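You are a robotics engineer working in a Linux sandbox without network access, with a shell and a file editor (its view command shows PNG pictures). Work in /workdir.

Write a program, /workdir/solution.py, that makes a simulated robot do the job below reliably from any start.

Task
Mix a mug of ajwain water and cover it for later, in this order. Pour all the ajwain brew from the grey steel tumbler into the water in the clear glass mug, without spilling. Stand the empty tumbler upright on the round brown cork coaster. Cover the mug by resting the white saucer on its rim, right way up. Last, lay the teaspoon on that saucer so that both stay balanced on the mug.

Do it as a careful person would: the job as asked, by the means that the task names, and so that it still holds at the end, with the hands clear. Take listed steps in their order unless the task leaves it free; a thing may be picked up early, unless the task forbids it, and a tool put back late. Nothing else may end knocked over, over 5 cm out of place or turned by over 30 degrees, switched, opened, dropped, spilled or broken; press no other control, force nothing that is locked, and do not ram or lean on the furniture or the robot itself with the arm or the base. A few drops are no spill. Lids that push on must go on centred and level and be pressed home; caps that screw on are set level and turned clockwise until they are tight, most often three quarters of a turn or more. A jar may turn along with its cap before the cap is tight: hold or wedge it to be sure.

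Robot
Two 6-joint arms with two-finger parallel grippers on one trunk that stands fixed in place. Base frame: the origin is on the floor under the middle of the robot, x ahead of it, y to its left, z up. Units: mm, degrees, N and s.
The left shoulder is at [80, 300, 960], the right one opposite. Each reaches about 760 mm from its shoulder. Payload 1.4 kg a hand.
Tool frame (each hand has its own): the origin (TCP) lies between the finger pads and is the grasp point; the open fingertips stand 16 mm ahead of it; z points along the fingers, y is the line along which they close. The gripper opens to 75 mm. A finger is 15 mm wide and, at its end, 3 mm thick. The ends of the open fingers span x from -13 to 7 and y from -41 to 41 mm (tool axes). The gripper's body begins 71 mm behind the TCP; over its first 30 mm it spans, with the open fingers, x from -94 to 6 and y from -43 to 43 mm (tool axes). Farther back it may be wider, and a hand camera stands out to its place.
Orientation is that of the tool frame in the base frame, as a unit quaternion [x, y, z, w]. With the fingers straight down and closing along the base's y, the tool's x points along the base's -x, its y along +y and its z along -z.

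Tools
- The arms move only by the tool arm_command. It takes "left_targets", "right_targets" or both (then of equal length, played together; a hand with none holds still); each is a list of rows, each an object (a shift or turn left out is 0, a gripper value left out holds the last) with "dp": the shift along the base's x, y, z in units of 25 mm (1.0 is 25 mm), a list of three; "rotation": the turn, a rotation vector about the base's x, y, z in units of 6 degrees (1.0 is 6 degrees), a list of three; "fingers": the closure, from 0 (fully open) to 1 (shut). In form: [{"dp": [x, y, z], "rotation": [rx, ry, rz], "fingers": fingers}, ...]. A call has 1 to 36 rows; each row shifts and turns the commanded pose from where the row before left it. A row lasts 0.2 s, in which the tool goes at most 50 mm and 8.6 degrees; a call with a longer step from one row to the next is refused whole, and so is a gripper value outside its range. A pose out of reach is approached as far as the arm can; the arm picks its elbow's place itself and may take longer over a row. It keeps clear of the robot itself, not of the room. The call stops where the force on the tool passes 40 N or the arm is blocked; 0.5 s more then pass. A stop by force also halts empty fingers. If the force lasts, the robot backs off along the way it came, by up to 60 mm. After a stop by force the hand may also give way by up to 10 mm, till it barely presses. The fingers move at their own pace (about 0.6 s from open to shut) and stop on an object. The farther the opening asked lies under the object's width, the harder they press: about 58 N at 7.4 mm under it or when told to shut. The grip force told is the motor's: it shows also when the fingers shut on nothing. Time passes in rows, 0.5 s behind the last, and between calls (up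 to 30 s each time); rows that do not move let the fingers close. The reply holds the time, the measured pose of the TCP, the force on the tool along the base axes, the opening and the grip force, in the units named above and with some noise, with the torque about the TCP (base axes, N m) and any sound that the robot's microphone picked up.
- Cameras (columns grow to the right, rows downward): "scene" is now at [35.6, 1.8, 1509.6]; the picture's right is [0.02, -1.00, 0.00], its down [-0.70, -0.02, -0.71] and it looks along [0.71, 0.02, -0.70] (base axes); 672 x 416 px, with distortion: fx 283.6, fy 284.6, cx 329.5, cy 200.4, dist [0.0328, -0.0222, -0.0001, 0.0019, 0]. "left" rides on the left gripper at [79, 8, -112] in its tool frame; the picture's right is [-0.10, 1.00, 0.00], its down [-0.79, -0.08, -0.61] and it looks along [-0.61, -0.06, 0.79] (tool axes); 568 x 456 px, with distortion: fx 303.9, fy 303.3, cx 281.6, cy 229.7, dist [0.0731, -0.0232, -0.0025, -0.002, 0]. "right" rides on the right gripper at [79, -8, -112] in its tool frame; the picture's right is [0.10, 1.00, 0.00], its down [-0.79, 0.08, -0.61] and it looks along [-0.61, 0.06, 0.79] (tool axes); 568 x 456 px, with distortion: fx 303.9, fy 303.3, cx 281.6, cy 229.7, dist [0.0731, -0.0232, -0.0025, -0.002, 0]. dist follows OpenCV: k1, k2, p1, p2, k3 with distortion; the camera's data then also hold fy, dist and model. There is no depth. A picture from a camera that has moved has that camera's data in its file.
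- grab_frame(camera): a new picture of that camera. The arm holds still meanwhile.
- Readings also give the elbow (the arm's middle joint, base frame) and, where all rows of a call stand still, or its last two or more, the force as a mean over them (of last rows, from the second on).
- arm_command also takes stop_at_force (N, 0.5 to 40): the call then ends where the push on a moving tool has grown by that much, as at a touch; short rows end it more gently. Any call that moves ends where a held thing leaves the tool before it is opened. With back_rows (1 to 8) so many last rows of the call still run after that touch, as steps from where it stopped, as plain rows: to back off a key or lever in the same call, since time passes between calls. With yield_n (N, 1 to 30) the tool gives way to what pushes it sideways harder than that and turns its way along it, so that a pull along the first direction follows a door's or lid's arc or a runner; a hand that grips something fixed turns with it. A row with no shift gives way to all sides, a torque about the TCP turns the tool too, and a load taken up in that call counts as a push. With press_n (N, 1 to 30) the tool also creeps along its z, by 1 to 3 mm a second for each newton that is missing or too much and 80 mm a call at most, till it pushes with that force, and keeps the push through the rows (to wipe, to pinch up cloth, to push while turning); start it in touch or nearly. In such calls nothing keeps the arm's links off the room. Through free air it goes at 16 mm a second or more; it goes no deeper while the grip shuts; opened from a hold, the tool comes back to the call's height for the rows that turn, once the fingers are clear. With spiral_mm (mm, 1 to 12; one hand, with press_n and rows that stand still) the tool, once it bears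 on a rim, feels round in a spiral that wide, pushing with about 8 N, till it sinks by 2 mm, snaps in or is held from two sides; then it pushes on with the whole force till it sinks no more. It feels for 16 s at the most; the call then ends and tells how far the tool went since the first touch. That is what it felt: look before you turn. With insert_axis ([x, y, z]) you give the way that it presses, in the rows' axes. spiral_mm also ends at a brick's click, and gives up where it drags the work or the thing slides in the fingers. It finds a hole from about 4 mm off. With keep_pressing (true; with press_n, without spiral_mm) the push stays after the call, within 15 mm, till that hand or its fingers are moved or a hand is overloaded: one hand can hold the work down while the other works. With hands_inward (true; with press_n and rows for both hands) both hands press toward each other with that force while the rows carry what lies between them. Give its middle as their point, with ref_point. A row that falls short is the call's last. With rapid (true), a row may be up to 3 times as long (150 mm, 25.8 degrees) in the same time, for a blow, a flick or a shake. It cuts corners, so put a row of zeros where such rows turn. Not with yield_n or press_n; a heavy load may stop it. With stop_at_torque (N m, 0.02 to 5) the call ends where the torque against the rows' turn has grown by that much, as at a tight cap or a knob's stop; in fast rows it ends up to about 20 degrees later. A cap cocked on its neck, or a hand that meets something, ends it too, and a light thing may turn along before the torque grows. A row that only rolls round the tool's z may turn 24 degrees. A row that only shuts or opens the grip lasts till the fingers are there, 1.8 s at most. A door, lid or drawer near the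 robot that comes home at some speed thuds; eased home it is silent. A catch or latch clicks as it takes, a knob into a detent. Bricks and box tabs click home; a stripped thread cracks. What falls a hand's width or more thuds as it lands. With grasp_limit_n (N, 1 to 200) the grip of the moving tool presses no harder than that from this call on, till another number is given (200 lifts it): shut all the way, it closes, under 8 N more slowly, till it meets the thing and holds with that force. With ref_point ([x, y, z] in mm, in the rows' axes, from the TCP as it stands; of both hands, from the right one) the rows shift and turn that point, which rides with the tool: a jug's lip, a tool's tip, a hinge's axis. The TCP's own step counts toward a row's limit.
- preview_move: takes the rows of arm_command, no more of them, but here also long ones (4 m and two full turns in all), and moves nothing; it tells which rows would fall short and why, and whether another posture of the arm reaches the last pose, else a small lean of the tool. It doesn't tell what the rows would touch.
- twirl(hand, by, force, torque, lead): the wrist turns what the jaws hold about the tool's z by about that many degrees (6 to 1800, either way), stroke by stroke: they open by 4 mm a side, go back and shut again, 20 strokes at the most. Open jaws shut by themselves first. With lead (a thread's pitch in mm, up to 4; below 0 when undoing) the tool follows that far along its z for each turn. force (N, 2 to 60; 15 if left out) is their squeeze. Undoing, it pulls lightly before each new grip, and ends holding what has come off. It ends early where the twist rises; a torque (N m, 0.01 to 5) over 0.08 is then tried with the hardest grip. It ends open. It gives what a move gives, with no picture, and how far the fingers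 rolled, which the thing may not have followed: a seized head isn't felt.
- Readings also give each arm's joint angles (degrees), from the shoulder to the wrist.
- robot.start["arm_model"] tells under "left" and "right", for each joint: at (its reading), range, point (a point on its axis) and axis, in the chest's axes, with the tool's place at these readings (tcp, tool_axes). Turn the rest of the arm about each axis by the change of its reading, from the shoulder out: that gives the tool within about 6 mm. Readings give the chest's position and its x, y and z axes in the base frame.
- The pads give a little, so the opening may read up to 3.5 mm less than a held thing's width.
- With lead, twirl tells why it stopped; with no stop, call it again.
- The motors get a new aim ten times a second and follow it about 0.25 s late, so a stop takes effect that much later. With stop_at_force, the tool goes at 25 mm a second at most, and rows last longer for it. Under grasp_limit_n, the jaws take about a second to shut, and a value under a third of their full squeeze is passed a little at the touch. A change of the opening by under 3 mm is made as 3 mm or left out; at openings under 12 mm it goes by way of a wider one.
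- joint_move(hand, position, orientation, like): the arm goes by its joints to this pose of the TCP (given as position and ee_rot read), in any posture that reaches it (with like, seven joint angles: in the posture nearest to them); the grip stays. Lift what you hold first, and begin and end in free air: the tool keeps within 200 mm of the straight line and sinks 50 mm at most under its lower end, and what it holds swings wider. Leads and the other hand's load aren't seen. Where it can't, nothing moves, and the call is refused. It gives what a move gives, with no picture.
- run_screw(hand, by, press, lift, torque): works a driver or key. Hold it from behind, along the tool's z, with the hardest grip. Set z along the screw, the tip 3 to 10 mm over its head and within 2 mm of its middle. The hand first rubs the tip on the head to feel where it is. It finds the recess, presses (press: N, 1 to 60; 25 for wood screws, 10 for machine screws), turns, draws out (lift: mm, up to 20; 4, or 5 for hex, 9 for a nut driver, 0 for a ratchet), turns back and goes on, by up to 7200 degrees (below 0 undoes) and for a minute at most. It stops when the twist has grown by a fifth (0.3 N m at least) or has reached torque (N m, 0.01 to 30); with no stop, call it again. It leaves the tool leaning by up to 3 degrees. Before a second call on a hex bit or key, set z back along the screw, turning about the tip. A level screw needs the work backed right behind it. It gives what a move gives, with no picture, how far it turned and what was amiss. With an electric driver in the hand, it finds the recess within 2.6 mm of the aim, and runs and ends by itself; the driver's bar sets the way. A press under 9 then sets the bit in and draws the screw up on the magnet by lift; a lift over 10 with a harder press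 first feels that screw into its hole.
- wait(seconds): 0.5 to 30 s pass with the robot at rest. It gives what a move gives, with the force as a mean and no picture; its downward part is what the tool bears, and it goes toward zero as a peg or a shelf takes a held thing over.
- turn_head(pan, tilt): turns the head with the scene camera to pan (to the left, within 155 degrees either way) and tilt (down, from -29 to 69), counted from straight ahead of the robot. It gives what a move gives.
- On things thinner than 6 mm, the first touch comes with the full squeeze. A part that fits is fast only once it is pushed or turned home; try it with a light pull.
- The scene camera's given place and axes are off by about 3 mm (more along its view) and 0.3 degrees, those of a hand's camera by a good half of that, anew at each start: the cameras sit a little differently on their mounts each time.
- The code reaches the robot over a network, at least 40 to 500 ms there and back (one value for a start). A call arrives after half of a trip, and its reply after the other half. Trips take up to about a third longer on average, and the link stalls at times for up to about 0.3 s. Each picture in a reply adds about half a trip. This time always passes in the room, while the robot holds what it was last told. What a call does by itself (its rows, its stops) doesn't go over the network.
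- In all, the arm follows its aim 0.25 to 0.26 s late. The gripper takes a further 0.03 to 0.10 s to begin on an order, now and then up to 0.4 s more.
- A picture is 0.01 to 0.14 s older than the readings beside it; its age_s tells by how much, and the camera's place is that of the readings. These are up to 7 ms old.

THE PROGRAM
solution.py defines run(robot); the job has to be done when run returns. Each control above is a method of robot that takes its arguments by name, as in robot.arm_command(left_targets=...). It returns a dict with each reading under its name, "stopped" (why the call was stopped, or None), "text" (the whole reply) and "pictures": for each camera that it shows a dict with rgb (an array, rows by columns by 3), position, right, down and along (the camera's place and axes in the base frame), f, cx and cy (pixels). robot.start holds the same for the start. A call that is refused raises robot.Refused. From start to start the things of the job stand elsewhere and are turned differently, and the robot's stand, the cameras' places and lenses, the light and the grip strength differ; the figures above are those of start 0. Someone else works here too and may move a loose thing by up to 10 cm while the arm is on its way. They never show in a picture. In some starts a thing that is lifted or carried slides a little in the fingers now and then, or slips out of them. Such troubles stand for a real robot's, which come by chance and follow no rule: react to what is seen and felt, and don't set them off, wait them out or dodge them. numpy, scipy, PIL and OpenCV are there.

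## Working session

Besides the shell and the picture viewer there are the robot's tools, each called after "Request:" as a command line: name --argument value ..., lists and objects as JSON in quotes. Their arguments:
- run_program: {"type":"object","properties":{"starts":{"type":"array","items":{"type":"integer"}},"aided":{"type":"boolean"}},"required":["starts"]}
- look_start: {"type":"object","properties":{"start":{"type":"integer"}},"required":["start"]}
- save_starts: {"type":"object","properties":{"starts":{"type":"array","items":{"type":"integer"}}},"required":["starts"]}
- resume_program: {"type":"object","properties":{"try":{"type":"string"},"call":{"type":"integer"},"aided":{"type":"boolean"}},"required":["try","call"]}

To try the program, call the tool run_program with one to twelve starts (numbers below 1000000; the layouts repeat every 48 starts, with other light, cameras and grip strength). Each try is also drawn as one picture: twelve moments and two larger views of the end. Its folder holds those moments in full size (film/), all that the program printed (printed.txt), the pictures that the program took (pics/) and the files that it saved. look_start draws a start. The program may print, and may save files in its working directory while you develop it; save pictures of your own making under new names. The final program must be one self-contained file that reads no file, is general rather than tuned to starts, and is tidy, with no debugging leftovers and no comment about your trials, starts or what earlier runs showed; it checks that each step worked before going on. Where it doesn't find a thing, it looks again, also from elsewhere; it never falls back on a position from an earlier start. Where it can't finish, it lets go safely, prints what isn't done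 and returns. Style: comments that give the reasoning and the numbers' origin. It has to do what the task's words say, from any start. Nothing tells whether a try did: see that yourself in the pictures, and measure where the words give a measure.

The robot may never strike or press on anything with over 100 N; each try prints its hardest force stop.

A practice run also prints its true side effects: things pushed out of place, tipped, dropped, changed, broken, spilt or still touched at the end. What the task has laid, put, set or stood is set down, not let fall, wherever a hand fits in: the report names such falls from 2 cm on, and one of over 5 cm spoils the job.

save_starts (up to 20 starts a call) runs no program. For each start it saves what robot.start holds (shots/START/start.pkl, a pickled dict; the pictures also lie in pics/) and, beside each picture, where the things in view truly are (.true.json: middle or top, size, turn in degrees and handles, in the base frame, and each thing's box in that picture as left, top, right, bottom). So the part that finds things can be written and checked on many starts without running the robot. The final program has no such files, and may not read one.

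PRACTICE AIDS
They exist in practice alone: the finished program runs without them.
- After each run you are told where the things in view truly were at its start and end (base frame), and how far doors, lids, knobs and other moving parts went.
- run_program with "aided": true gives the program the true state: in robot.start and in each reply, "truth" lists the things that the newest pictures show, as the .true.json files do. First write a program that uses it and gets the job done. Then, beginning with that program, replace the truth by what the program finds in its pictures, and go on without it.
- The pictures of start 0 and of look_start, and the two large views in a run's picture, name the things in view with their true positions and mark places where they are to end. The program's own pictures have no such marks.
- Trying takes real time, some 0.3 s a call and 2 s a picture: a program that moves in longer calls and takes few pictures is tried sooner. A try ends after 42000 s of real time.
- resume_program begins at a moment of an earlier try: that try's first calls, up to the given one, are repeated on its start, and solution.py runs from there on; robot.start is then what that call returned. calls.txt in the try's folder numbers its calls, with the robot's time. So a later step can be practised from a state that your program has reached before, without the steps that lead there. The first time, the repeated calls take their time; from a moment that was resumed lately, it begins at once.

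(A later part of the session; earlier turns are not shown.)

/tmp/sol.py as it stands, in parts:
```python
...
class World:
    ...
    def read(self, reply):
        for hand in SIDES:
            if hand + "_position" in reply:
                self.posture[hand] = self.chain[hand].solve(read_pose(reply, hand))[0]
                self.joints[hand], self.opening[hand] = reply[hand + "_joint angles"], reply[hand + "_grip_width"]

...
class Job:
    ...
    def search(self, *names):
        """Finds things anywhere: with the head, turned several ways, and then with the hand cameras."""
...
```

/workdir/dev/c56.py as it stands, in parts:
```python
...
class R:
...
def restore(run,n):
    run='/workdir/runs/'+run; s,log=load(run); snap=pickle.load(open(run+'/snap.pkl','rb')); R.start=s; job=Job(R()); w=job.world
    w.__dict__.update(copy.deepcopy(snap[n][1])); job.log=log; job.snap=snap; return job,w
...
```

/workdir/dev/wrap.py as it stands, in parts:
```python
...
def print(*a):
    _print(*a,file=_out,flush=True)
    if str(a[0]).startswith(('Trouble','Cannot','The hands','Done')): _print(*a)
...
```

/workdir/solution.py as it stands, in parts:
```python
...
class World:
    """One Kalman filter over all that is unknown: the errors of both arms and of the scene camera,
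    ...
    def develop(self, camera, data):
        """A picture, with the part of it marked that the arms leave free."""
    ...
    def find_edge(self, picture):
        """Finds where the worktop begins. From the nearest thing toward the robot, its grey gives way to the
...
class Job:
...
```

Request:
run_program --starts '[317,323,324,325,326,327,328,329,330,331,332,333]'

```text
start 317: the program ran to its end; ended at 383 s after 172 calls; force stops 0; side effects: none; picture: runs/053_start317/film.png
truly, at the start (base frame, mm): steel tumbler middle [459.0, 232.0, 957.0], turned -39.0 degrees; glass mug middle [531.0, -87.0, 955.0], turned -106.0 degrees; coaster middle [650.0, 59.0, 913.0], turned -169.0 degrees; saucer middle [613.0, -296.0, 920.0], turned 64.0 degrees; rim of the glass mug top [535.0, -73.0, 1000.0], turned 62.0 degrees; teaspoon middle [372.0, -217.0, 918.0], turned -100.0 degrees; kitchen scale tare button middle [628.0, 409.0, 929.0], slid to -0.0 (shut 0.0, open 2.0)
truly, at the end (base frame, mm): steel tumbler middle [653.0, 59.0, 963.0], turned -50.0 degrees; glass mug middle [531.0, -87.0, 955.0], turned -106.0 degrees; coaster middle [650.0, 59.0, 913.0], turned -169.0 degrees; saucer middle [534.0, -73.0, 1008.0], turned 78.0 degrees; rim of the glass mug top [535.0, -73.0, 1000.0], turned 62.0 degrees; teaspoon middle [540.0, -71.0, 1022.0], turned -155.0 degrees; kitchen scale tare button middle [628.0, 409.0, 929.0], slid to -0.0 (shut 0.0, open 2.0)
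truly, parts that move: kitchen scale tare button slides from 0 (shut) to 2 (open) mm: -0 at the start, -0 to -0 on the way, -0 at the end; grinder dial turns from 0 (shut) to 144 (open) degrees: 0 at the start, 0 to 0 on the way, 0 at the end; kettle switch turns from 0 (shut) to 14 (open) degrees: 0 at the start, 0 to 0 on the way, 0 at the end; kettle lid turns from 0 (shut) to 82 (open) degrees: -0 at the start, -0 to -0 on the way, -0 at the end; top drawer slides from 0 (shut) to 475 (open) mm: 0 at the start, 0 to 0 on the way, 0 at the end; narrow unit drawer slides from 0 (shut) to 475 (open) mm: 0 at the start, 0 to 0 on the way, 0 at the end; induction plate heat dial turns from 210 (shut) to 0 (open) degrees: 210 at the start, 210 to 210 on the way, 210 at the end; right counter cupboard door turns from 0 (shut) to 108 (open) degrees: 0 at the start, 0 to 0 on the way, 0 at the end
Trouble: the teaspoon slipped out of the fingers.
Done.

start 323: the program ran to its end; ended at 384 s after 149 calls; force stops 0; side effects: none; picture: runs/053_start323/film.png
truly, at the start (base frame, mm): steel tumbler middle [471.0, 94.0, 957.0], turned -27.0 degrees; glass mug middle [701.0, 37.0, 955.0], turned -1.0 degrees; coaster middle [644.0, 289.0, 913.0], turned 118.0 degrees; saucer middle [675.0, -177.0, 920.0], turned 87.0 degrees; rim of the glass mug top [686.0, 37.0, 1000.0], turned 167.0 degrees; teaspoon middle [423.0, -104.0, 918.0], turned -64.0 degrees; narrow unit drawer middle [574.0, -610.0, 781.0], slid to 0.0 (shut 0.0, open 475.0)
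truly, at the end (base frame, mm): steel tumbler middle [647.0, 291.0, 963.0], turned 0.0 degrees; glass mug middle [701.0, 37.0, 955.0], turned -1.0 degrees; coaster middle [644.0, 289.0, 913.0], turned 117.0 degrees; saucer middle [685.0, 38.0, 1008.0], turned 101.0 degrees; rim of the glass mug top [686.0, 37.0, 1000.0], turned 167.0 degrees; teaspoon middle [671.0, 45.0, 1021.0], turned -23.0 degrees; kitchen scale tare button middle [628.0, 509.0, 929.0], slid to -0.0 (shut 0.0, open 2.0)
truly, parts that move: narrow unit drawer slides from 0 (shut) to 475 (open) mm: 0 at the start, 0 to 0 on the way, 0 at the end; kitchen scale tare button slides from 0 (shut) to 2 (open) mm: -0 at the start, -0 to -0 on the way, -0 at the end; grinder dial turns from 0 (shut) to 144 (open) degrees: 0 at the start, 0 to 0 on the way, 0 at the end; kettle switch turns from 0 (shut) to 14 (open) degrees: 0 at the start, 0 to 0 on the way, 0 at the end; kettle lid turns from 0 (shut) to 82 (open) degrees: -0 at the start, -0 to -0 on the way, -0 at the end; induction plate heat dial turns from 210 (shut) to 0 (open) degrees: 210 at the start, 210 to 210 on the way, 210 at the end; right counter cupboard door turns from 0 (shut) to 108 (open) degrees: 0 at the start, 0 to 0 on the way, 0 at the end; top drawer slides from 0 (shut) to 475 (open) mm: 0 at the start, 0 to 0 on the way, 0 at the end
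Done.

start 324: the program ran to its end; ended at 392 s after 161 calls; force stops 0; side effects: none; picture: runs/053_start324/film.png
truly, at the start (base frame, mm): steel tumbler middle [456.0, 236.0, 957.0], turned -174.0 degrees; glass mug middle [634.0, -38.0, 955.0], turned -3.0 degrees; coaster middle [662.0, 72.0, 913.0], turned 86.0 degrees; saucer middle [690.0, -256.0, 920.0], turned -75.0 degrees; rim of the glass mug top [619.0, -37.0, 1000.0], turned 165.0 degrees; teaspoon middle [404.0, -108.0, 918.0], turned 175.0 degrees; kitchen scale tare button middle [628.0, 409.0, 929.0], slid to -0.0 (shut 0.0, open 2.0)
truly, at the end (base frame, mm): steel tumbler middle [664.0, 73.0, 963.0], turned 130.0 degrees; glass mug middle [635.0, -39.0, 955.0], turned -5.0 degrees; coaster middle [662.0, 72.0, 913.0], turned 86.0 degrees; saucer middle [619.0, -37.0, 1008.0], turned -55.0 degrees; rim of the glass mug top [620.0, -37.0, 1000.0], turned 163.0 degrees; teaspoon middle [610.0, -41.0, 1023.0], turned -153.0 degrees; kitchen scale tare button middle [628.0, 409.0, 929.0], slid to -0.0 (shut 0.0, open 2.0)
truly, parts that move: kitchen scale tare button slides from 0 (shut) to 2 (open) mm: -0 at the start, -0 to -0 on the way, -0 at the end; grinder dial turns from 0 (shut) to 144 (open) degrees: 0 at the start, 0 to 0 on the way, 0 at the end; kettle switch turns from 0 (shut) to 14 (open) degrees: 0 at the start, 0 to 0 on the way, 0 at the end; kettle lid turns from 0 (shut) to 82 (open) degrees: -0 at the start, -0 to -0 on the way, -0 at the end; top drawer slides from 0 (shut) to 475 (open) mm: 0 at the start, 0 to 0 on the way, 0 at the end; second drawer slides from 0 (shut) to 475 (open) mm: 0 at the start, 0 to 0 on the way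, 0 at the end
Trouble: the teaspoon slipped out of the fingers.
Done.

start 325: the program ran to its end; ended at 349 s after 142 calls; force stops 0; side effects: none; picture: runs/053_start325/film.png
truly, at the start (base frame, mm): steel tumbler middle [405.0, 159.0, 957.0], turned 79.0 degrees; glass mug middle [601.0, -29.0, 955.0], turned 78.0 degrees; coaster middle [731.0, 37.0, 913.0], turned -100.0 degrees; saucer middle [653.0, -218.0, 920.0], turned 153.0 degrees; rim of the glass mug top [598.0, -44.0, 1000.0], turned -114.0 degrees; teaspoon middle [413.0, -61.0, 918.0], turned 153.0 degrees; kitchen scale tare button middle [628.0, 409.0, 929.0], slid to -0.0 (shut 0.0, open 2.0)
truly, at the end (base frame, mm): steel tumbler middle [723.0, 41.0, 963.0], turned 64.0 degrees; glass mug middle [601.0, -29.0, 955.0], turned 78.0 degrees; coaster middle [731.0, 37.0, 913.0], turned -100.0 degrees; saucer middle [597.0, -43.0, 1008.0], turned 174.0 degrees; rim of the glass mug top [598.0, -44.0, 1000.0], turned -114.0 degrees; teaspoon middle [599.0, -41.0, 1022.0], turned -152.0 degrees; kitchen scale tare button middle [628.0, 409.0, 929.0], slid to -0.0 (shut 0.0, open 2.0)
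truly, parts that move: kitchen scale tare button slides from 0 (shut) to 2 (open) mm: -0 at the start, -0 to -0 on the way, -0 at the end; grinder dial turns from 0 (shut) to 144 (open) degrees: 0 at the start, 0 to 0 on the way, 0 at the end; top drawer slides from 0 (shut) to 475 (open) mm: 0 at the start, 0 to 0 on the way, 0 at the end; kettle switch turns from 0 (shut) to 14 (open) degrees: 0 at the start, 0 to 0 on the way, 0 at the end; kettle lid turns from 0 (shut) to 82 (open) degrees: -0 at the start, -0 to -0 on the way, -0 at the end; left counter cupboard door turns from 0 (shut) to 108 (open) degrees: 0 at the start, 0 to 0 on the way, 0 at the end; second drawer slides from 0 (shut) to 475 (open) mm: 0 at the start, 0 to 0 on the way, 0 at the end; narrow unit drawer slides from 0 (shut) to 475 (open) mm: 0 at the start, 0 to 0 on the way, 0 at the end
Done.

start 326: the program ran to its end; ended at 335 s after 139 calls; force stops 0; side effects: none; picture: runs/053_start326/film.png
truly, at the start (base frame, mm): steel tumbler middle [479.0, 232.0, 957.0], turned 77.0 degrees; glass mug middle [582.0, -82.0, 955.0], turned 76.0 degrees; coaster middle [671.0, 174.0, 913.0], turned 166.0 degrees; saucer middle [584.0, -331.0, 920.0], turned -75.0 degrees; rim of the glass mug top [578.0, -97.0, 1000.0], turned -116.0 degrees; teaspoon middle [425.0, -255.0, 918.0], turned 116.0 degrees; kitchen scale tare button middle [628.0, 409.0, 929.0], slid to -0.0 (shut 0.0, open 2.0)
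truly, at the end (base frame, mm): steel tumbler middle [671.0, 175.0, 963.0], turned 77.0 degrees; glass mug middle [583.0, -83.0, 955.0], turned 75.0 degrees; coaster middle [671.0, 174.0, 913.0], turned 166.0 degrees; saucer middle [575.0, -97.0, 1008.0], turned -75.0 degrees; rim of the glass mug top [579.0, -97.0, 1000.0], turned -117.0 degrees; teaspoon middle [571.0, -99.0, 1023.0], turned -158.0 degrees; kitchen scale tare button middle [628.0, 409.0, 929.0], slid to -0.0 (shut 0.0, open 2.0)
truly, parts that move: kitchen scale tare button slides from 0 (shut) to 2 (open) mm: -0 at the start, -0 to -0 on the way, -0 at the end; grinder dial turns from 0 (shut) to 144 (open) degrees: 0 at the start, 0 to 0 on the way, 0 at the end; kettle switch turns from 0 (shut) to 14 (open) degrees: 0 at the start, 0 to 0 on the way, 0 at the end; kettle lid turns from 0 (shut) to 82 (open) degrees: -0 at the start, -0 to -0 on the way, -0 at the end; top drawer slides from 0 (shut) to 475 (open) mm: 0 at the start, 0 to 0 on the way, 0 at the end; narrow unit drawer slides from 0 (shut) to 475 (open) mm: 0 at the start, 0 to 0 on the way, 0 at the end; right counter cupboard door turns from 0 (shut) to 108 (open) degrees: 0 at the start, 0 to 0 on the way, 0 at the end
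Done.

start 327: the program ran to its end; ended at 328 s after 140 calls; force stops 0; side effects: none; picture: runs/053_start327/film.png
truly, at the start (base frame, mm): steel tumbler middle [484.0, 248.0, 957.0], turned 49.0 degrees; glass mug middle [557.0, -36.0, 955.0], turned -44.0 degrees; coaster middle [552.0, 106.0, 913.0], turned 76.0 degrees; saucer middle [655.0, -277.0, 920.0], turned 159.0 degrees; rim of the glass mug top [546.0, -26.0, 1000.0], turned 124.0 degrees; teaspoon middle [392.0, -136.0, 918.0], turned -117.0 degrees; kitchen scale tare button middle [628.0, 409.0, 929.0], slid to -0.0 (shut 0.0, open 2.0)
truly, at the end (base frame, mm): steel tumbler middle [555.0, 107.0, 963.0], turned 34.0 degrees; glass mug middle [557.0, -37.0, 955.0], turned -44.0 degrees; coaster middle [552.0, 106.0, 913.0], turned 76.0 degrees; saucer middle [546.0, -26.0, 1008.0], turned 179.0 degrees; rim of the glass mug top [546.0, -26.0, 1000.0], turned 124.0 degrees; teaspoon middle [558.0, -20.0, 1021.0], turned -152.0 degrees; kitchen scale tare button middle [628.0, 409.0, 929.0], slid to -0.0 (shut 0.0, open 2.0)
truly, parts that move: kitchen scale tare button slides from 0 (shut) to 2 (open) mm: -0 at the start, -0 to -0 on the way, -0 at the end; grinder dial turns from 0 (shut) to 144 (open) degrees: 0 at the start, 0 to 0 on the way, 0 at the end; kettle switch turns from 0 (shut) to 14 (open) degrees: 0 at the start, 0 to 0 on the way, 0 at the end; top drawer slides from 0 (shut) to 475 (open) mm: 0 at the start, 0 to 0 on the way, 0 at the end; kettle lid turns from 0 (shut) to 82 (open) degrees: -0 at the start, -0 to -0 on the way, -0 at the end; right counter cupboard door turns from 0 (shut) to 108 (open) degrees: 0 at the start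, 0 to 0 on the way, 0 at the end
Done.

start 328: the program ran to its end; ended at 624 s after 190 calls; force stops 0; side effects: none; picture: runs/053_start328/film.png
truly, at the start (base frame, mm): steel tumbler middle [460.0, 161.0, 957.0], turned 8.0 degrees; glass mug middle [592.0, 30.0, 955.0], turned 84.0 degrees; coaster middle [765.0, 27.0, 913.0], turned -138.0 degrees; saucer middle [644.0, -145.0, 920.0], turned -9.0 degrees; rim of the glass mug top [591.0, 15.0, 1000.0], turned -108.0 degrees; teaspoon middle [513.0, -48.0, 918.0], turned -95.0 degrees; right counter cupboard door middle [424.0, -259.0, 511.0], turned to 0.0 degrees (shut 0.0, open 108.0); kitchen scale tare button middle [678.0, 459.0, 929.0], slid to -0.0 (shut 0.0, open 2.0); left counter cupboard door middle [424.0, 139.0, 511.0], turned to 0.0 degrees (shut 0.0, open 108.0)
truly, at the end (base frame, mm): steel tumbler middle [759.0, 26.0, 963.0], turned -30.0 degrees; glass mug middle [592.0, 30.0, 955.0], turned 85.0 degrees; coaster middle [765.0, 27.0, 913.0], turned -138.0 degrees; saucer middle [591.0, 16.0, 1008.0], turned 5.0 degrees; rim of the glass mug top [591.0, 16.0, 1000.0], turned -107.0 degrees; teaspoon middle [590.0, 16.0, 1022.0], turned 149.0 degrees
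truly, parts that move: right counter cupboard door turns from 0 (shut) to 108 (open) degrees: 0 at the start, 0 to 0 on the way, 0 at the end; kitchen scale tare button slides from 0 (shut) to 2 (open) mm: -0 at the start, -0 to -0 on the way, -0 at the end; left counter cupboard door turns from 0 (shut) to 108 (open) degrees: 0 at the start, 0 to 0 on the way, 0 at the end; grinder dial turns from 0 (shut) to 144 (open) degrees: 0 at the start, 0 to 0 on the way, 0 at the end; kettle switch turns from 0 (shut) to 14 (open) degrees: 0 at the start, 0 to 0 on the way, 0 at the end; kettle lid turns from 0 (shut) to 82 (open) degrees: -0 at the start, -0 to -0 on the way, -0 at the end; top drawer slides from 0 (shut) to 475 (open) mm: 0 at the start, 0 to 0 on the way, 0 at the end; narrow unit drawer slides from 0 (shut) to 475 (open) mm: 0 at the start, 0 to 0 on the way, 0 at the end
Done.

start 329: the program ran to its end; ended at 305 s after 140 calls; force stops 0; side effects: none; picture: runs/053_start329/film.png
truly, at the start (base frame, mm): steel tumbler middle [511.0, 168.0, 957.0], turned 94.0 degrees; glass mug middle [620.0, -46.0, 955.0], turned 18.0 degrees; coaster middle [665.0, 132.0, 913.0], turned -15.0 degrees; saucer middle [667.0, -255.0, 920.0], turned 45.0 degrees; rim of the glass mug top [606.0, -51.0, 1000.0], turned -174.0 degrees; teaspoon middle [384.0, -143.0, 918.0], turned 69.0 degrees; kitchen scale middle [710.0, 420.0, 919.0], turned -86.0 degrees; top drawer middle [572.0, 540.0, 779.0], slid to 0.0 (shut 0.0, open 475.0)
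truly, at the end (base frame, mm): steel tumbler middle [665.0, 135.0, 963.0], turned 95.0 degrees; glass mug middle [620.0, -46.0, 955.0], turned 18.0 degrees; coaster middle [665.0, 132.0, 913.0], turned -15.0 degrees; saucer middle [605.0, -51.0, 1008.0], turned 67.0 degrees; rim of the glass mug top [606.0, -51.0, 1000.0], turned -174.0 degrees; teaspoon middle [590.0, -57.0, 1021.0], turned 25.0 degrees; top drawer middle [572.0, 540.0, 779.0], slid to 0.0 (shut 0.0, open 475.0)
truly, parts that move: top drawer slides from 0 (shut) to 475 (open) mm: 0 at the start, 0 to 0 on the way, 0 at the end; grinder dial turns from 0 (shut) to 144 (open) degrees: 0 at the start, 0 to 0 on the way, 0 at the end; kettle switch turns from 0 (shut) to 14 (open) degrees: 0 at the start, 0 to 0 on the way, 0 at the end; kettle lid turns from 0 (shut) to 82 (open) degrees: -0 at the start, -0 to -0 on the way, -0 at the end; kitchen scale tare button slides from 0 (shut) to 2 (open) mm: -0 at the start, -0 to -0 on the way, -0 at the end
Done.

start 330: the program ran to its end; ended at 355 s after 141 calls; force stops 0; side effects: none; picture: runs/053_start330/film.png
truly, at the start (base frame, mm): steel tumbler middle [374.0, 169.0, 957.0], turned 132.0 degrees; glass mug middle [544.0, 19.0, 955.0], turned 57.0 degrees; coaster middle [649.0, 234.0, 913.0], turned 178.0 degrees; saucer middle [634.0, -218.0, 920.0], turned -2.0 degrees; rim of the glass mug top [536.0, 6.0, 1000.0], turned -135.0 degrees; teaspoon middle [400.0, 17.0, 918.0], turned 37.0 degrees
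truly, at the end (base frame, mm): steel tumbler middle [648.0, 235.0, 963.0], turned 149.0 degrees; glass mug middle [544.0, 19.0, 955.0], turned 57.0 degrees; coaster middle [649.0, 234.0, 913.0], turned 178.0 degrees; saucer middle [537.0, 7.0, 1008.0], turned 22.0 degrees; rim of the glass mug top [536.0, 6.0, 1000.0], turned -135.0 degrees; teaspoon middle [520.0, -5.0, 1020.0], turned 31.0 degrees; kitchen scale tare button middle [628.0, 459.0, 929.0], slid to -0.0 (shut 0.0, open 2.0)
truly, parts that move: kitchen scale tare button slides from 0 (shut) to 2 (open) mm: -0 at the start, -0 to -0 on the way, -0 at the end; grinder dial turns from 0 (shut) to 144 (open) degrees: 0 at the start, 0 to 0 on the way, 0 at the end; kettle switch turns from 0 (shut) to 14 (open) degrees: 0 at the start, 0 to 0 on the way, 0 at the end; kettle lid turns from 0 (shut) to 82 (open) degrees: -0 at the start, -0 to -0 on the way, -0 at the end; left counter cupboard door turns from 0 (shut) to 108 (open) degrees: 0 at the start, 0 to 0 on the way, 0 at the end
Done.

start 331: the program ran to its end; ended at 356 s after 168 calls; force stops 0; side effects: none; picture: runs/053_start331/film.png
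truly, at the start (base frame, mm): steel tumbler middle [446.0, 204.0, 957.0], turned -174.0 degrees; glass mug middle [458.0, -32.0, 955.0], turned -102.0 degrees; coaster middle [595.0, 66.0, 913.0], turned 82.0 degrees; saucer middle [670.0, -218.0, 920.0], turned 45.0 degrees; rim of the glass mug top [461.0, -17.0, 1000.0], turned 66.0 degrees; teaspoon middle [405.0, -174.0, 918.0], turned -142.0 degrees; kitchen scale tare button middle [628.0, 409.0, 929.0], slid to -0.0 (shut 0.0, open 2.0); top drawer middle [572.0, 590.0, 779.0], slid to 0.0 (shut 0.0, open 475.0)
truly, at the end (base frame, mm): steel tumbler middle [597.0, 63.0, 963.0], turned 156.0 degrees; glass mug middle [458.0, -32.0, 955.0], turned -103.0 degrees; coaster middle [595.0, 66.0, 913.0], turned 82.0 degrees; saucer middle [460.0, -17.0, 1008.0], turned 71.0 degrees; rim of the glass mug top [461.0, -17.0, 1000.0], turned 65.0 degrees; teaspoon middle [466.0, -11.0, 1021.0], turned -145.0 degrees
truly, parts that move: kitchen scale tare button slides from 0 (shut) to 2 (open) mm: -0 at the start, -0 to -0 on the way, -0 at the end; top drawer slides from 0 (shut) to 475 (open) mm: 0 at the start, 0 to 0 on the way, 0 at the end; grinder dial turns from 0 (shut) to 144 (open) degrees: 0 at the start, 0 to 0 on the way, 0 at the end; kettle switch turns from 0 (shut) to 14 (open) degrees: 0 at the start, 0 to 0 on the way, 0 at the end; kettle lid turns from 0 (shut) to 82 (open) degrees: -0 at the start, -0 to -0 on the way, -0 at the end; right counter cupboard door turns from 0 (shut) to 108 (open) degrees: 0 at the start, 0 to 0 on the way, 0 at the end
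Trouble: the teaspoon slipped out of the fingers.
Done.

start 332: the program ran to its end; ended at 411 s after 159 calls; force stops 0; side effects: none; picture: runs/053_start332/film.png
truly, at the start (base frame, mm): steel tumbler middle [486.0, 188.0, 957.0], turned 160.0 degrees; glass mug middle [662.0, -143.0, 955.0], turned 15.0 degrees; coaster middle [634.0, 98.0, 913.0], turned 112.0 degrees; saucer middle [529.0, -319.0, 920.0], turned -150.0 degrees; rim of the glass mug top [648.0, -147.0, 1000.0], turned -177.0 degrees; teaspoon middle [468.0, -29.0, 918.0], turned 160.0 degrees; kitchen scale tare button middle [678.0, 409.0, 929.0], slid to -0.0 (shut 0.0, open 2.0); right counter cupboard door middle [424.0, -309.0, 511.0], turned to 0.0 degrees (shut 0.0, open 108.0); top drawer middle [622.0, 590.0, 779.0], slid to 0.0 (shut 0.0, open 475.0); left counter cupboard door middle [424.0, 89.0, 511.0], turned to 0.0 degrees (shut 0.0, open 108.0)
truly, at the end (base frame, mm): steel tumbler middle [635.0, 99.0, 963.0], turned 126.0 degrees; glass mug middle [662.0, -143.0, 955.0], turned 15.0 degrees; coaster middle [634.0, 98.0, 913.0], turned 112.0 degrees; saucer middle [648.0, -147.0, 1008.0], turned -130.0 degrees; rim of the glass mug top [648.0, -147.0, 1000.0], turned -177.0 degrees; teaspoon middle [647.0, -148.0, 1023.0], turned -163.0 degrees
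truly, parts that move: kitchen scale tare button slides from 0 (shut) to 2 (open) mm: -0 at the start, -0 to -0 on the way, -0 at the end; right counter cupboard door turns from 0 (shut) to 108 (open) degrees: 0 at the start, 0 to 0 on the way, 0 at the end; top drawer slides from 0 (shut) to 475 (open) mm: 0 at the start, 0 to 0 on the way, 0 at the end; left counter cupboard door turns from 0 (shut) to 108 (open) degrees: 0 at the start, 0 to 0 on the way, 0 at the end; grinder dial turns from 0 (shut) to 144 (open) degrees: 0 at the start, 0 to 0 on the way, 0 at the end; kettle switch turns from 0 (shut) to 14 (open) degrees: 0 at the start, 0 to 0 on the way, 0 at the end; kettle lid turns from 0 (shut) to 82 (open) degrees: -0 at the start, -0 to -0 on the way, -0 at the end
Trouble: the teaspoon slipped out of the fingers.
Done.

start 333: the program ran to its end; ended at 407 s after 167 calls; force stops 0; side effects: none; picture: runs/053_start333/film.png
truly, at the start (base frame, mm): steel tumbler middle [506.0, 202.0, 957.0], turned 17.0 degrees; glass mug middle [574.0, 66.0, 955.0], turned -172.0 degrees; coaster middle [774.0, 170.0, 913.0], turned -56.0 degrees; saucer middle [721.0, -110.0, 920.0], turned -149.0 degrees; rim of the glass mug top [589.0, 68.0, 1000.0], turned -4.0 degrees; teaspoon middle [463.0, -69.0, 918.0], turned 156.0 degrees; left counter cupboard door middle [424.0, 239.0, 511.0], turned to 0.0 degrees (shut 0.0, open 108.0); right counter cupboard door middle [424.0, -159.0, 511.0], turned to 0.0 degrees (shut 0.0, open 108.0); narrow unit drawer middle [624.0, -560.0, 781.0], slid to 0.0 (shut 0.0, open 475.0)
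truly, at the end (base frame, mm): steel tumbler middle [769.0, 172.0, 963.0], turned 20.0 degrees; glass mug middle [574.0, 66.0, 955.0], turned -172.0 degrees; coaster middle [774.0, 170.0, 913.0], turned -56.0 degrees; saucer middle [588.0, 68.0, 1008.0], turned -133.0 degrees; rim of the glass mug top [589.0, 68.0, 1000.0], turned -4.0 degrees; teaspoon middle [594.0, 67.0, 1022.0], turned 156.0 degrees
truly, parts that move: left counter cupboard door turns from 0 (shut) to 108 (open) degrees: 0 at the start, 0 to 0 on the way, 0 at the end; right counter cupboard door turns from 0 (shut) to 108 (open) degrees: 0 at the start, 0 to 0 on the way, 0 at the end; narrow unit drawer slides from 0 (shut) to 475 (open) mm: 0 at the start, 0 to 0 on the way, 0 at the end; kitchen scale tare button slides from 0 (shut) to 2 (open) mm: -0 at the start, -0 to -0 on the way, -0 at the end; grinder dial turns from 0 (shut) to 144 (open) degrees: 0 at the start, 0 to 0 on the way, 0 at the end; kettle switch turns from 0 (shut) to 14 (open) degrees: 0 at the start, 0 to 0 on the way, 0 at the end; kettle lid turns from 0 (shut) to 82 (open) degrees: -0 at the start, -0 to -0 on the way, -0 at the end; induction plate heat dial turns from 210 (shut) to 0 (open) degrees: 210 at the start, 210 to 210 on the way, 210 at the end
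Trouble: the saucer slipped out of the fingers.
Done.
```

```bash
cd /workdir; for s in 317 324 331 332 333; do echo "== $s"; grep -n -B7 -A3 "slipped" runs/053_start$s/dev.txt | cut -c1-170; done; echo; grep -E "grip  tum|fetch tum|PICK tum|SET tum" runs/053_start317/dev.txt; cat dev/ends.py; cd dev; python ends.py 053
```

```text
== 317
89-     #128 scene sau+ coa+ tum+ mug+  find-tea?
90-     #129 right mug+ tea+
91- 307 #131 line    r err [ 0.1 -1.8  1.  -0.1  0.1 -0.3] w 30.0 | est [ 373.7 -221.2  917. ] 0 yaw -98 | 
92- 308 #132 settle  r err [-0.2 -0.4  0.6 -0.   0.1  0.1] w 30.0 | est [ 373.7 -221.2  917. ] 0 yaw -98 | 
93- 309 #133 line    r err [-0.3 -0.2  3.5 -0.   0.1 -0.1] w 30.0 | est [ 373.7 -221.2  917. ] 0 yaw -98 | 
94- 312 #134 jaws0   r  w 5.2 | est [ 373.7 -221.2  917. ] 0 yaw -98 | 
95-   [135] arm_command stopped=stopped in row 9 (right hand): the held thing left the tool; the commanded pose is now the measured one 
96:Trouble: the teaspoon slipped out of the fingers.
97- 317 #137 jaws30  r  w 30.0 | est [ 373.4 -219.   917. ] 0 yaw -98 | 
98- 320 #138 line    r err [-0.2 -1.1 -2.4 -0.3  0.7  0. ] w 30.0 | est [ 373.4 -219.   917. ] 0 yaw -98 | 
99-     #140 scene sau+ coa+ tum+ mug+ tea+
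== 324
81- 311 #120 line    r err [-0.2  0.2  0.5  0.2  0.1  0.1] w 30.1 | est [ 406.8 -107.1  917. ] 0 yaw 176 | 
82- 311 #120 settle  r err [-0.2  0.2  0.5  0.2  0.1  0.1] w 30.1 | est [ 406.8 -107.1  917. ] 0 yaw 176 | 
83- 313 #121 line    r err [-0.   0.5  2.1 -0.  -0.6 -0.1] w 30.1 | est [ 406.8 -107.1  917. ] 0 yaw 176 | 
84- 315 #122 jaws0   r  w 5.6 | est [ 406.8 -107.1  917. ] 0 yaw 176 | 
85- 318 #123 line    r err [ 0.1  0.8 -0.5  0.   0.1  0.2] w 5.6 | est [ 408.5 -106.2  945.5] 1 yaw 176 | 
86-fetch teaspoon 8.393335908229659 0 False
87-   [125] arm_command stopped=stopped in row 12 (right hand): the held thing left the tool; the commanded pose is now the measured one 
88:Trouble: the teaspoon slipped out of the fingers.
89- 328 #128 line    r err [-1.5  0.1  1.3  0.1 -0.1  0.2] w 29.8 | est [434.4 -97.7 917. ] 0 yaw -180 | 
90-     #130 scene sau+ coa+ tum+ mug+ tea- find-tea=[ 38.1 -20.9]
91-fetch teaspoon 11.219942794510457 10.590697183269729 False
== 331
79-     #112 scene sau+ tum+ mug+  find-tea?
80-     #113 right tea+
81- 258 #115 line    r err [-0.4 -1.5  1.   0.  -0.1 -0.3] w 29.9 | est [ 407.1 -179.3  917. ] 0 yaw -141 | 
82- 258 #115 settle  r err [-0.4 -1.5  1.   0.  -0.1 -0.3] w 29.9 | est [ 407.1 -179.3  917. ] 0 yaw -141 | 
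83- 259 #116 line    r err [-0.8 -0.1  4.1  0.2 -0.2 -0. ] w 29.9 | est [ 407.1 -179.3  917. ] 0 yaw -141 | 
84- 261 #117 jaws0   r  w 5.2 | est [ 407.1 -179.3  917. ] 0 yaw -141 | 
85-   [118] arm_command stopped=stopped in row 7 (right hand): the held thing left the tool; the commanded pose is now the measured one 
86:Trouble: the teaspoon slipped out of the fingers.
87- 266 #120 jaws30  r  w 30.0 | est [ 410.6 -178.2  917. ] 0 yaw -141 | 
88- 269 #121 line    r err [-1.  -0.1  1.3 -0.1 -0.1 -0.3] w 30.0 | est [ 410.6 -178.2  917. ] 0 yaw -141 | 
89-     #123 scene sau+ tum+ mug+ tea+
== 332
79-     #119 scene coa+ tum+0.73  find-tea?
80-     #120 right coa+ tum+ mug+0.74 tea+
81- 326 #121 line    r err [-0.7  1.8  0.6  0.   0.1  0.4] w 30.0 | est [467.4 -32.4 917. ] 0 yaw 159 | 
82- 326 #121 settle  r err [-0.7  1.8  0.6  0.   0.1  0.4] w 30.0 | est [467.4 -32.4 917. ] 0 yaw 159 | 
83- 327 #122 line    r err [ 0.7  0.5  3.3  0.  -0.2 -0. ] w 30.0 | est [467.4 -32.4 917. ] 0 yaw 159 | 
84- 330 #123 jaws0   r  w 5.3 | est [467.4 -32.4 917. ] 0 yaw 159 | 
85-   [124] arm_command stopped=stopped in row 9 (right hand): the held thing left the tool; the commanded pose is now the measured one 
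86:Trouble: the teaspoon slipped out of the fingers.
87- 335 #126 jaws30  r  w 30.4 | est [469.3 -30.9 917. ] 0 yaw 159 | 
88- 339 #127 line    r err [-0.3  0.3 -1.5  0.1  0.5  0.2] w 30.4 | est [469.3 -30.9 917. ] 0 yaw 159 | 
89-     #129 scene sau+ coa+ tum+ mug+ tea+
== 333
61- 266 #98 line    r err [-0.8  0.6 -0.5 -0.1  0.3  0.1] w 22.0 | est [ 717.3 -108.8  919.7] 0 | 
62- 266 #98 settle  r err [-0.8  0.6 -0.5 -0.1  0.3  0.1] w 22.0 | est [ 717.3 -108.8  919.7] 0 | 
63- 267 #99 jaws0   r  w 1.2 | est [ 717.3 -108.8  919.7] 0 | 
64- 269 #100 line    r err [-1.8  0.  -7.2 -0.   1.1 -0. ] w 1.2 | est [ 717.1 -108.1  945.1] 0 | 
65-     #101 grip  sau w1.2 [ 1.  1. -1.  7.  2.  1.]  lean 7
66-fetch saucer 0.8385809815777251 0 False
67-   [102] arm_command stopped=stopped in row 9 (right hand): the held thing left the tool; the commanded pose is now the measured one 
68:Trouble: the saucer slipped out of the fingers.
69- 279 #105 line    r err [ 0.8 -1.4 -0.6  0.2 -0.1 -0.4] w 30.0 | est [ 702.7 -110.4  920. ] 0 | 
70-     #107 scene sau+ coa+ tum+ mug+ tea+
71-fetch saucer 1.7309149950484826 0.5982657836613285 False

fetch tumbler 8.560921395338287 8.150041038597802 False
PICK tumbler left 0
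     #41 grip  tum w65.1 [-3. -0. -4.  0. -1. -1.] d9 h27 p29 lean 1
fetch tumbler 8.741693213705197 0 False
     #43 grip  tum w65.0 [ 0. -1. -0.  0. -0. -0.] d9 h27 p29 lean 0
     #50 grip  tum w65.0 [-0. -0. -0. -0. -0. -0.] d8 h29 p29 lean 45
     #52 grip  tum w65.0 [ 0. -0. -0.  0.  0.  0.] d8 h29 p29 lean 60
     #54 grip  tum w64.8 [-0.  0. -0. -0.  0.  0.] d8 h29 p28 lean 82
     #56 grip  tum w64.6 [-0. -0.  1.  0. -1. -0.] d7 h29 p29 lean 106
     #62 grip  tum w64.5 [-0.  0.  0.  0. -0. -0.] d7 h29 p29 lean 0
fetch tumbler 0.1383043395104373 0 False
     #65 grip  tum w64.3 [-1.  0. -1. -0.  0. -0.] d7 h28 p29 lean 0
SET tumbler [651.7  57.6 915.9] lean 0 pitch 29
"""ends.py run [starts]: crops of the last scene picture round the things"""
import glob,os,sys,cv2,numpy as np
ims=[]
for run in sorted(glob.glob('/workdir/runs/%s_start*'%sys.argv[1])):
    if len(sys.argv)>2 and run.split('start')[-1] not in sys.argv[2:]: continue
    f=sorted(glob.glob(run+'/pics/*scene.png'),key=lambda f:int(os.path.basename(f).split('_')[0]))[-1]
    im=cv2.imread(f); g=cv2.GaussianBlur(im.min(2),(0,0),7)[110:260,240:480]; y,x=np.unravel_index(g.argmax(),g.shape); x+=240;y+=110
    im=(255*(im/255)**.8).astype(np.uint8)[y-40:y+65,max(x-150,0):max(x-150,0)+200]
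    im=cv2.resize(im,None,fx=2.3,fy=2.3,interpolation=cv2.INTER_CUBIC); cv2.putText(im,run.split('start')[-1],(5,18),0,.6,(0,255,255),1); ims.append(im)
n=3
while len(ims)%n: ims.append(np.zeros_like(ims[0]))
cv2.imwrite('/workdir/dev/t.png',np.vstack([np.hstack(ims[i:i+n]) for i in range(0,len(ims),n)]))
```

View /workdir/dev/t.png

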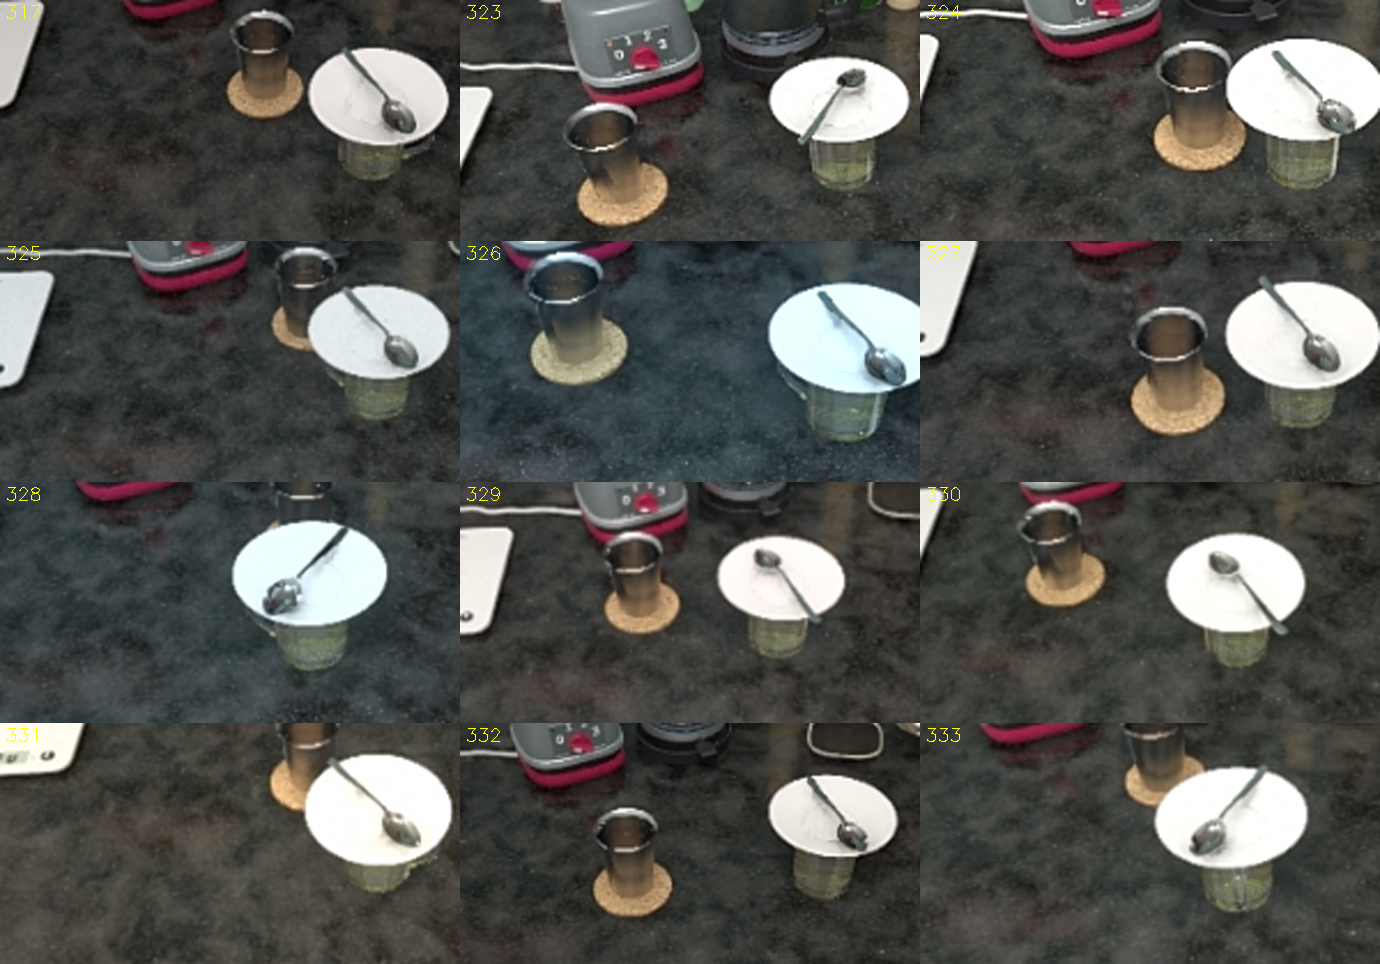

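```bash
cd /workdir; cat > dev/c90.py <<'E'
"""teaspoon picks: grip, opening, height error, and whether it slipped"""
import glob,re,os,collections
rows=[]
for run in sorted(glob.glob('/workdir/runs/0[345]*_start*')):
    k=int(os.path.basename(run)[:3])
    if k<39 or not os.path.exists(run+'/dev.txt'): continue
    txt=open(run+'/dev.txt').read(); first=True
    for part in re.split(r'PICK ',txt)[1:]:
        if not part.startswith('teaspoon'): continue
        m=re.search(r'line +\w err \[([^\]]*)\][^\n]*\n[^\n]*jaws0 +\w +w ([\d.]+)[^\n]*\n([^\n]*)',part)
        if not m: continue
        g=part.split('\n')[0].split()[1:]; dz=float(m[1].split()[2]); w=float(m[2])
        if w<2.8: kind='miss'
        elif 'left the tool' in m[3]: kind='lift'
        elif 'teaspoon slipped' in part.split('SET teaspoon')[0]: kind='carry'
        else: kind='ok'
        rows.append((os.path.basename(run),g[0],int(g[1]),dz,w,kind,first)); first=False
print(collections.Counter((r[5],r[6]) for r in rows))
for r in rows:
    if r[5]!='ok': print(r)
import numpy as np
for lo,hi in((-9,0),(0,1),(1,2),(2,3),(3,4),(4,9)):
    print(lo,hi,collections.Counter(r[5] for r in rows if lo<=r[3]<hi))
for g in sorted({r[2] for r in rows}): print(g,collections.Counter(r[5] for r in rows if r[2]==g))
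E
python dev/c90.py
```

```text
Counter({('ok', True): 107, ('ok', False): 32, ('lift', True): 6, ('carry', True): 5})
('039_start219', 'right', 12, 3.3, 4.7, 'carry', True)
('040_start233', 'right', 12, 2.8, 5.0, 'carry', True)
('044_start310', 'left', 6, 3.0, 6.2, 'lift', True)
('046_start256', 'right', 6, 3.2, 6.3, 'lift', True)
('046_start260', 'right', 15, 2.6, 5.3, 'carry', True)
('048_start267', 'right', 12, 3.1, 4.6, 'carry', True)
('052_start322', 'right', 12, 3.4, 4.7, 'lift', True)
('053_start317', 'right', 16, 3.5, 5.2, 'lift', True)
('053_start324', 'right', 15, 2.1, 5.6, 'carry', True)
('053_start331', 'right', 16, 4.1, 5.2, 'lift', True)
('053_start332', 'right', 15, 3.3, 5.3, 'lift', True)
-9 0 Counter()
0 1 Counter({'ok': 5})
1 2 Counter({'ok': 13})
2 3 Counter({'ok': 36, 'carry': 3})
3 4 Counter({'ok': 59, 'lift': 5, 'carry': 2})
4 9 Counter({'ok': 26, 'lift': 1})
0 Counter({'ok': 7})
6 Counter({'ok': 29, 'lift': 2})
12 Counter({'ok': 20, 'carry': 3, 'lift': 1})
13 Counter({'ok': 2})
15 Counter({'ok': 32, 'carry': 2, 'lift': 1})
16 Counter({'ok': 15, 'lift': 2})
17 Counter({'ok': 3})
21 Counter({'ok': 31})
```

```bash
cd /workdir; cat dev/mk.sh dev/final.sh; cat dev/c56.py; cat dev/wrap.py 2>/dev/null | head -70; sed -n 44,56p runs/052_start317/calls.txt | cut -c1-200; head -8 runs/052_start317/calls.txt | cut -c1-200; ls runs/052_start317
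```

```text
cd /workdir; cat src/p1.py src/p2.py src/p3.py src/p4.py dev/wrap.py dev/wrap2.py > solution.py; python -c "import ast;ast.parse(open('solution.py').read())"
cd /workdir; cat src/p1.py src/p2.py src/p3.py src/p4.py | grep -v '# DEV$' > solution.py; python -c "import ast;ast.parse(open('solution.py').read())"; awk 'length>120{print FILENAME": "FNR": "length}' solution.py; python -m pyflakes solution.py 2>/dev/null; wc -l solution.py
from lib import *
class R:
    class Refused(Exception): pass
    def joint_move(self,**k): raise self.Refused()
def restore(run,n):
    run='/workdir/runs/'+run; s,log=load(run); snap=pickle.load(open(run+'/snap.pkl','rb')); R.start=s; job=Job(R()); w=job.world
    w.__dict__.update(copy.deepcopy(snap[n][1])); job.log=log; job.snap=snap; return job,w
if __name__=='__main__':
    job,w=restore('042_start40',93); w.edge=383; arm=job.arms['left']; t=time.time()
    c,_,g=job.plan_held(arm,job.aside('tumbler')); print(c,g is not None and (place(g[-1]),lean(g[-1]),lean(job.tool_for(arm,g[-1]))-90),time.time()-t)
    job,w=restore('042_start24',146); w.edge=480
    for n in (146,148,150,152,154,157,163,165):
        w.__dict__.update(copy.deepcopy(job.snap[n][1])); cam=job.snap[n][0]; pic=w.develop(cam,job.log[n-1][2]['pictures'][cam])
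        r=w.find(pic,'tumbler',True); P=w.pose('tumbler'); print(n,cam,r,place(P@shift(0,0,46.5)),lean(P),w.offset('tumbler','coaster'))
        if r:
            P=at(P)@turn('z',bearing(-w.offset('tumbler','coaster')))
            class Stop(Exception): pass
            def ps(ways,cost,t,f=Job.plan_stroke):
                a,i=f(job,ways,cost,t); print('   push',a.hand,i is not None and (place(inverse(P)@ways[i,1]@shift(0,0,16)),lean(ways[i,1])-90)); return a,None
            job.plan_stroke=ps; job.push_tumbler()


# ---- development wrapper
import pickle as _pk, traceback as _tb
np.set_printoptions(precision=1, suppress=True, linewidth=200)
_TN={'saucer':'saucer','coaster':'coaster','tumbler':'steel tumbler','mug':'rim of the glass mug','teaspoon':'teaspoon'}
class _Proxy:
    def __init__(s, r): s.r=r; s.start=r.start; s.Refused=r.Refused; s.log=[]; s.truth=r.start.get('truth',[]); s.clock=0
    def __getattr__(s, k):
        def f(**kw):
            try: rep=getattr(s.r,k)(**kw)
            except s.r.Refused as e:
                s.log.append((k,kw,('refused',str(e)))); print('REFUSED',k,e); raise
            small={a:b for a,b in rep.items() if a!='pictures'}
            small['pictures']={c:{a:b for a,b in p.items() if a!='rgb'} for c,p in rep.get('pictures',{}).items()}
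            s.log.append((k,kw,small)); s.clock=rep.get('clock',s.clock)
            if rep.get('truth'): s.truth=rep['truth']
            extra=[l for l in rep['text'].split('\n') if l.split(':')[0] not in rep and l.strip() and l!='taken']
            if rep['stopped'] or extra: print('   [%d] %s stopped=%s %s'%(len(s.log),k,rep['stopped'],' / '.join(extra)[:300]))
            return rep
        return f
def tr(robot,name):
    for t in robot.truth:
        if t['name']==_TN[name]: return 'true %s tilt %s yaw %s'%(np.array(t.get('centre') or t.get('top')).astype(int),t.get('tilt'),t.get('yaw'))+str({k:v for k,v in t.items() if k not in('name','centre','top','size','yaw','tilt','foot_top_z','box','handles')} or '')
    return name+' not in truth'
_run=run
_out=open('dev.txt','w'); _print=print
def print(*a):
    _print(*a,file=_out,flush=True)
    if str(a[0]).startswith(('Trouble','Cannot','The hands','Done')): _print(*a)
def run(robot):
    p=_Proxy(robot)
    try: _run(p)
    except Exception: print(_tb.format_exc()); _print(_tb.format_exc()[-200:])
    _pk.dump((robot.start,p.log),open('log.pkl','wb'))
44 98.9 s arm_command
45 100.3 s arm_command
46 101.5 s arm_command
47 102.7 s arm_command
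48 103.9 s arm_command
49 106.3 s arm_command
50 106.6 s grab_frame
51 113.1 s arm_command
52 113.2 s grab_frame
53 116.8 s grab_frame
54 117.1 s grab_frame
55 118.6 s arm_command
56 118.7 s grab_frame
1 0.9 s joint_move
2 1.7 s joint_move
3 2.9 s turn_head
4 6.1 s arm_command
5 6.2 s grab_frame
6 14.0 s arm_command
7 19.4 s arm_command
8 19.5 s grab_frame
calls.txt
dev.txt
film
film.png
log.pkl
pics
printed.txt
snap.pkl
solution.py
```

```bash
cd /workdir/dev; cat lib.py | head -30; cat > mkres.py <<'E'
"""mkres.py run n: a practice build that goes on, with the world as it was known at picture n, from a resumed moment"""
from c56 import *
import base64,zlib,sys
run,n=sys.argv[1],int(sys.argv[2]); job,w=restore(run,n)
k=[i for i in sorted(job.snap) if i<n and job.snap[i][0]=='scene' and not any(job.snap[i][1]['holder'].values())]
w2=copy.deepcopy(w); w2.__dict__.update(copy.deepcopy(job.snap[29][1])); w2.find_edge(w2.develop('scene',job.log[28][2]['pictures']['scene']))
start=copy.deepcopy(R.start)
for p in start['pictures'].values(): p['rgb']=np.full_like(p['rgb'],90)
h=w.holder['tumbler']; last=[r for _,_,r in job.log[:n-2] if isinstance(r,dict) and h+'_grip_width' in r][-1][h+'_grip_width']
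state=dict(job.snap[n][1],edge=w2.edge,last_opening=last); print(w2.edge,last)
blob=base64.b64encode(zlib.compress(pickle.dumps((start,state)))).decode()
open('/workdir/solution.py','a').write('''
import base64 as _b, zlib as _z
_start,_state=_pk.loads(_z.decompress(_b.b64decode(%r)))
_init=Job.__init__
def _init2(s,robot):
    now=robot.start; robot.start=_start; w=World(_start); w.__dict__.update(_state); w.read(now)
    W=globals()['World']; globals()['World']=lambda st: w
    try: _init(s,robot)
    finally: globals()['World']=W
Job.__init__=_init2
Job.survey=lambda s: None
'''%blob); print(len(blob))
E
cd ..; sh dev/mk.sh; cd dev; python mkres.py 052_start317 52
```

```text
import sys,pickle,time,json,glob,os
src=''.join(open(f'/workdir/src/p{i}.py').read() for i in (1,2,3,4) if os.path.exists(f'/workdir/src/p{i}.py'))
open('/tmp/sol.py','w').write(src)
exec(compile(src,'/tmp/sol.py','exec'))
np.set_printoptions(precision=2,suppress=True,linewidth=200)
TN={'saucer':'saucer','coaster':'coaster','tumbler':'steel tumbler','mug':'rim of the glass mug','teaspoon':'teaspoon'}
def truth(lst):
    T={t['name']:t for t in lst}; o={}
    for n,k in TN.items():
        if k in T:
            c=T[k].get('centre') or T[k]['top']; z=T[k]['foot_top_z'][0] if 'foot_top_z' in T[k] else c[2]-90
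            o[n]=shift(c[0],c[1],z)@turn('z',T[k]['yaw'] if n=='teaspoon' else 0)
    return o
def shot(s):
    return pickle.load(open(f'/workdir/shots/{s}/start.pkl','rb')), truth(json.load(open(f'/workdir/shots/{s}/pics/000_scene.true.json'))['things'])
def draw(w,pic,names=None,z=1):
    im=np.clip(255*(pic.rgb[...,::-1]/255)**.7,0,255).astype(np.uint8); im[pic.free<.5]//=2; im[...,0][pic.free<.5]+=30
    im=cv2.resize(im,None,fx=z,fy=z,interpolation=cv2.INTER_CUBIC)
    for n in names or w.anchor:
        if n=='teaspoon': pts=np.vstack([spoon_handle(0),spoon_bowl(24,16)]); px=pic.pixels(carry(inverse(w.eye(pic))@w.pose(n),pts))
        else: pts,px,_,_=w.project(pic,n,looks(n,place(inverse(w.pose(n))@w.eye(pic))),w.state)
        v=w.visible(pic,n,carry(w.pose(n),pts))
        for p,k in zip(px,v):
            if abs(p).max()<2000: cv2.circle(im,tuple(int(round((a+.5)*z-.5)) for a in p),1,(0,255,0) if k else (0,0,255),-1)
    return im
def mosaic(ims,n,out='/workdir/dev/t.png'):
    h=max(i.shape[0] for i in ims);w=max(i.shape[1] for i in ims)
    ims=[cv2.copyMakeBorder(i,0,h-i.shape[0],0,w-i.shape[1],0) for i in ims]
    while len(ims)%n: ims.append(np.zeros_like(ims[0]))
    cv2.imwrite(out,np.vstack([np.hstack(ims[i:i+n]) for i in range(0,len(ims),n)]))
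340.4804260048571 69.8
60568
```

Request:
resume_program --try "052_start317" --call 51

```text
start 317: the program ran to its end; ended at 366 s after 120 calls; force stops 0; side effects: none; picture: runs/054_start317/film.png
truly, at the start (base frame, mm): steel tumbler middle [459.0, 232.0, 957.0], turned -39.0 degrees; glass mug middle [531.0, -87.0, 955.0], turned -106.0 degrees; coaster middle [650.0, 59.0, 913.0], turned -169.0 degrees; saucer middle [613.0, -296.0, 920.0], turned 64.0 degrees; rim of the glass mug top [535.0, -73.0, 1000.0], turned 62.0 degrees; teaspoon middle [372.0, -217.0, 918.0], turned -100.0 degrees; kitchen scale tare button middle [628.0, 409.0, 929.0], slid to -0.0 (shut 0.0, open 2.0)
truly, at the end (base frame, mm): steel tumbler middle [652.0, 59.0, 963.0], turned -61.0 degrees; glass mug middle [531.0, -88.0, 955.0], turned -106.0 degrees; coaster middle [650.0, 59.0, 913.0], turned -169.0 degrees; saucer middle [534.0, -74.0, 1008.0], turned 84.0 degrees; rim of the glass mug top [535.0, -73.0, 1000.0], turned 62.0 degrees; teaspoon middle [533.0, -73.0, 1023.0], turned -155.0 degrees; kitchen scale tare button middle [628.0, 409.0, 929.0], slid to -0.0 (shut 0.0, open 2.0)
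truly, parts that move: kitchen scale tare button slides from 0 (shut) to 2 (open) mm: -0 at the start, -0 to -0 on the way, -0 at the end; grinder dial turns from 0 (shut) to 144 (open) degrees: 0 at the start, 0 to 0 on the way, 0 at the end; kettle switch turns from 0 (shut) to 14 (open) degrees: 0 at the start, 0 to 0 on the way, 0 at the end; kettle lid turns from 0 (shut) to 82 (open) degrees: -0 at the start, -0 to -0 on the way, -0 at the end; top drawer slides from 0 (shut) to 475 (open) mm: 0 at the start, 0 to 0 on the way, 0 at the end; second drawer slides from 0 (shut) to 475 (open) mm: 0 at the start, 0 to 0 on the way, 0 at the end; narrow unit drawer slides from 0 (shut) to 475 (open) mm: 0 at the start, 0 to 0 on the way, 0 at the end; right counter cupboard door turns from 0 (shut) to 108 (open) degrees: 0 at the start, 0 to 0 on the way, 0 at the end
Done.
```

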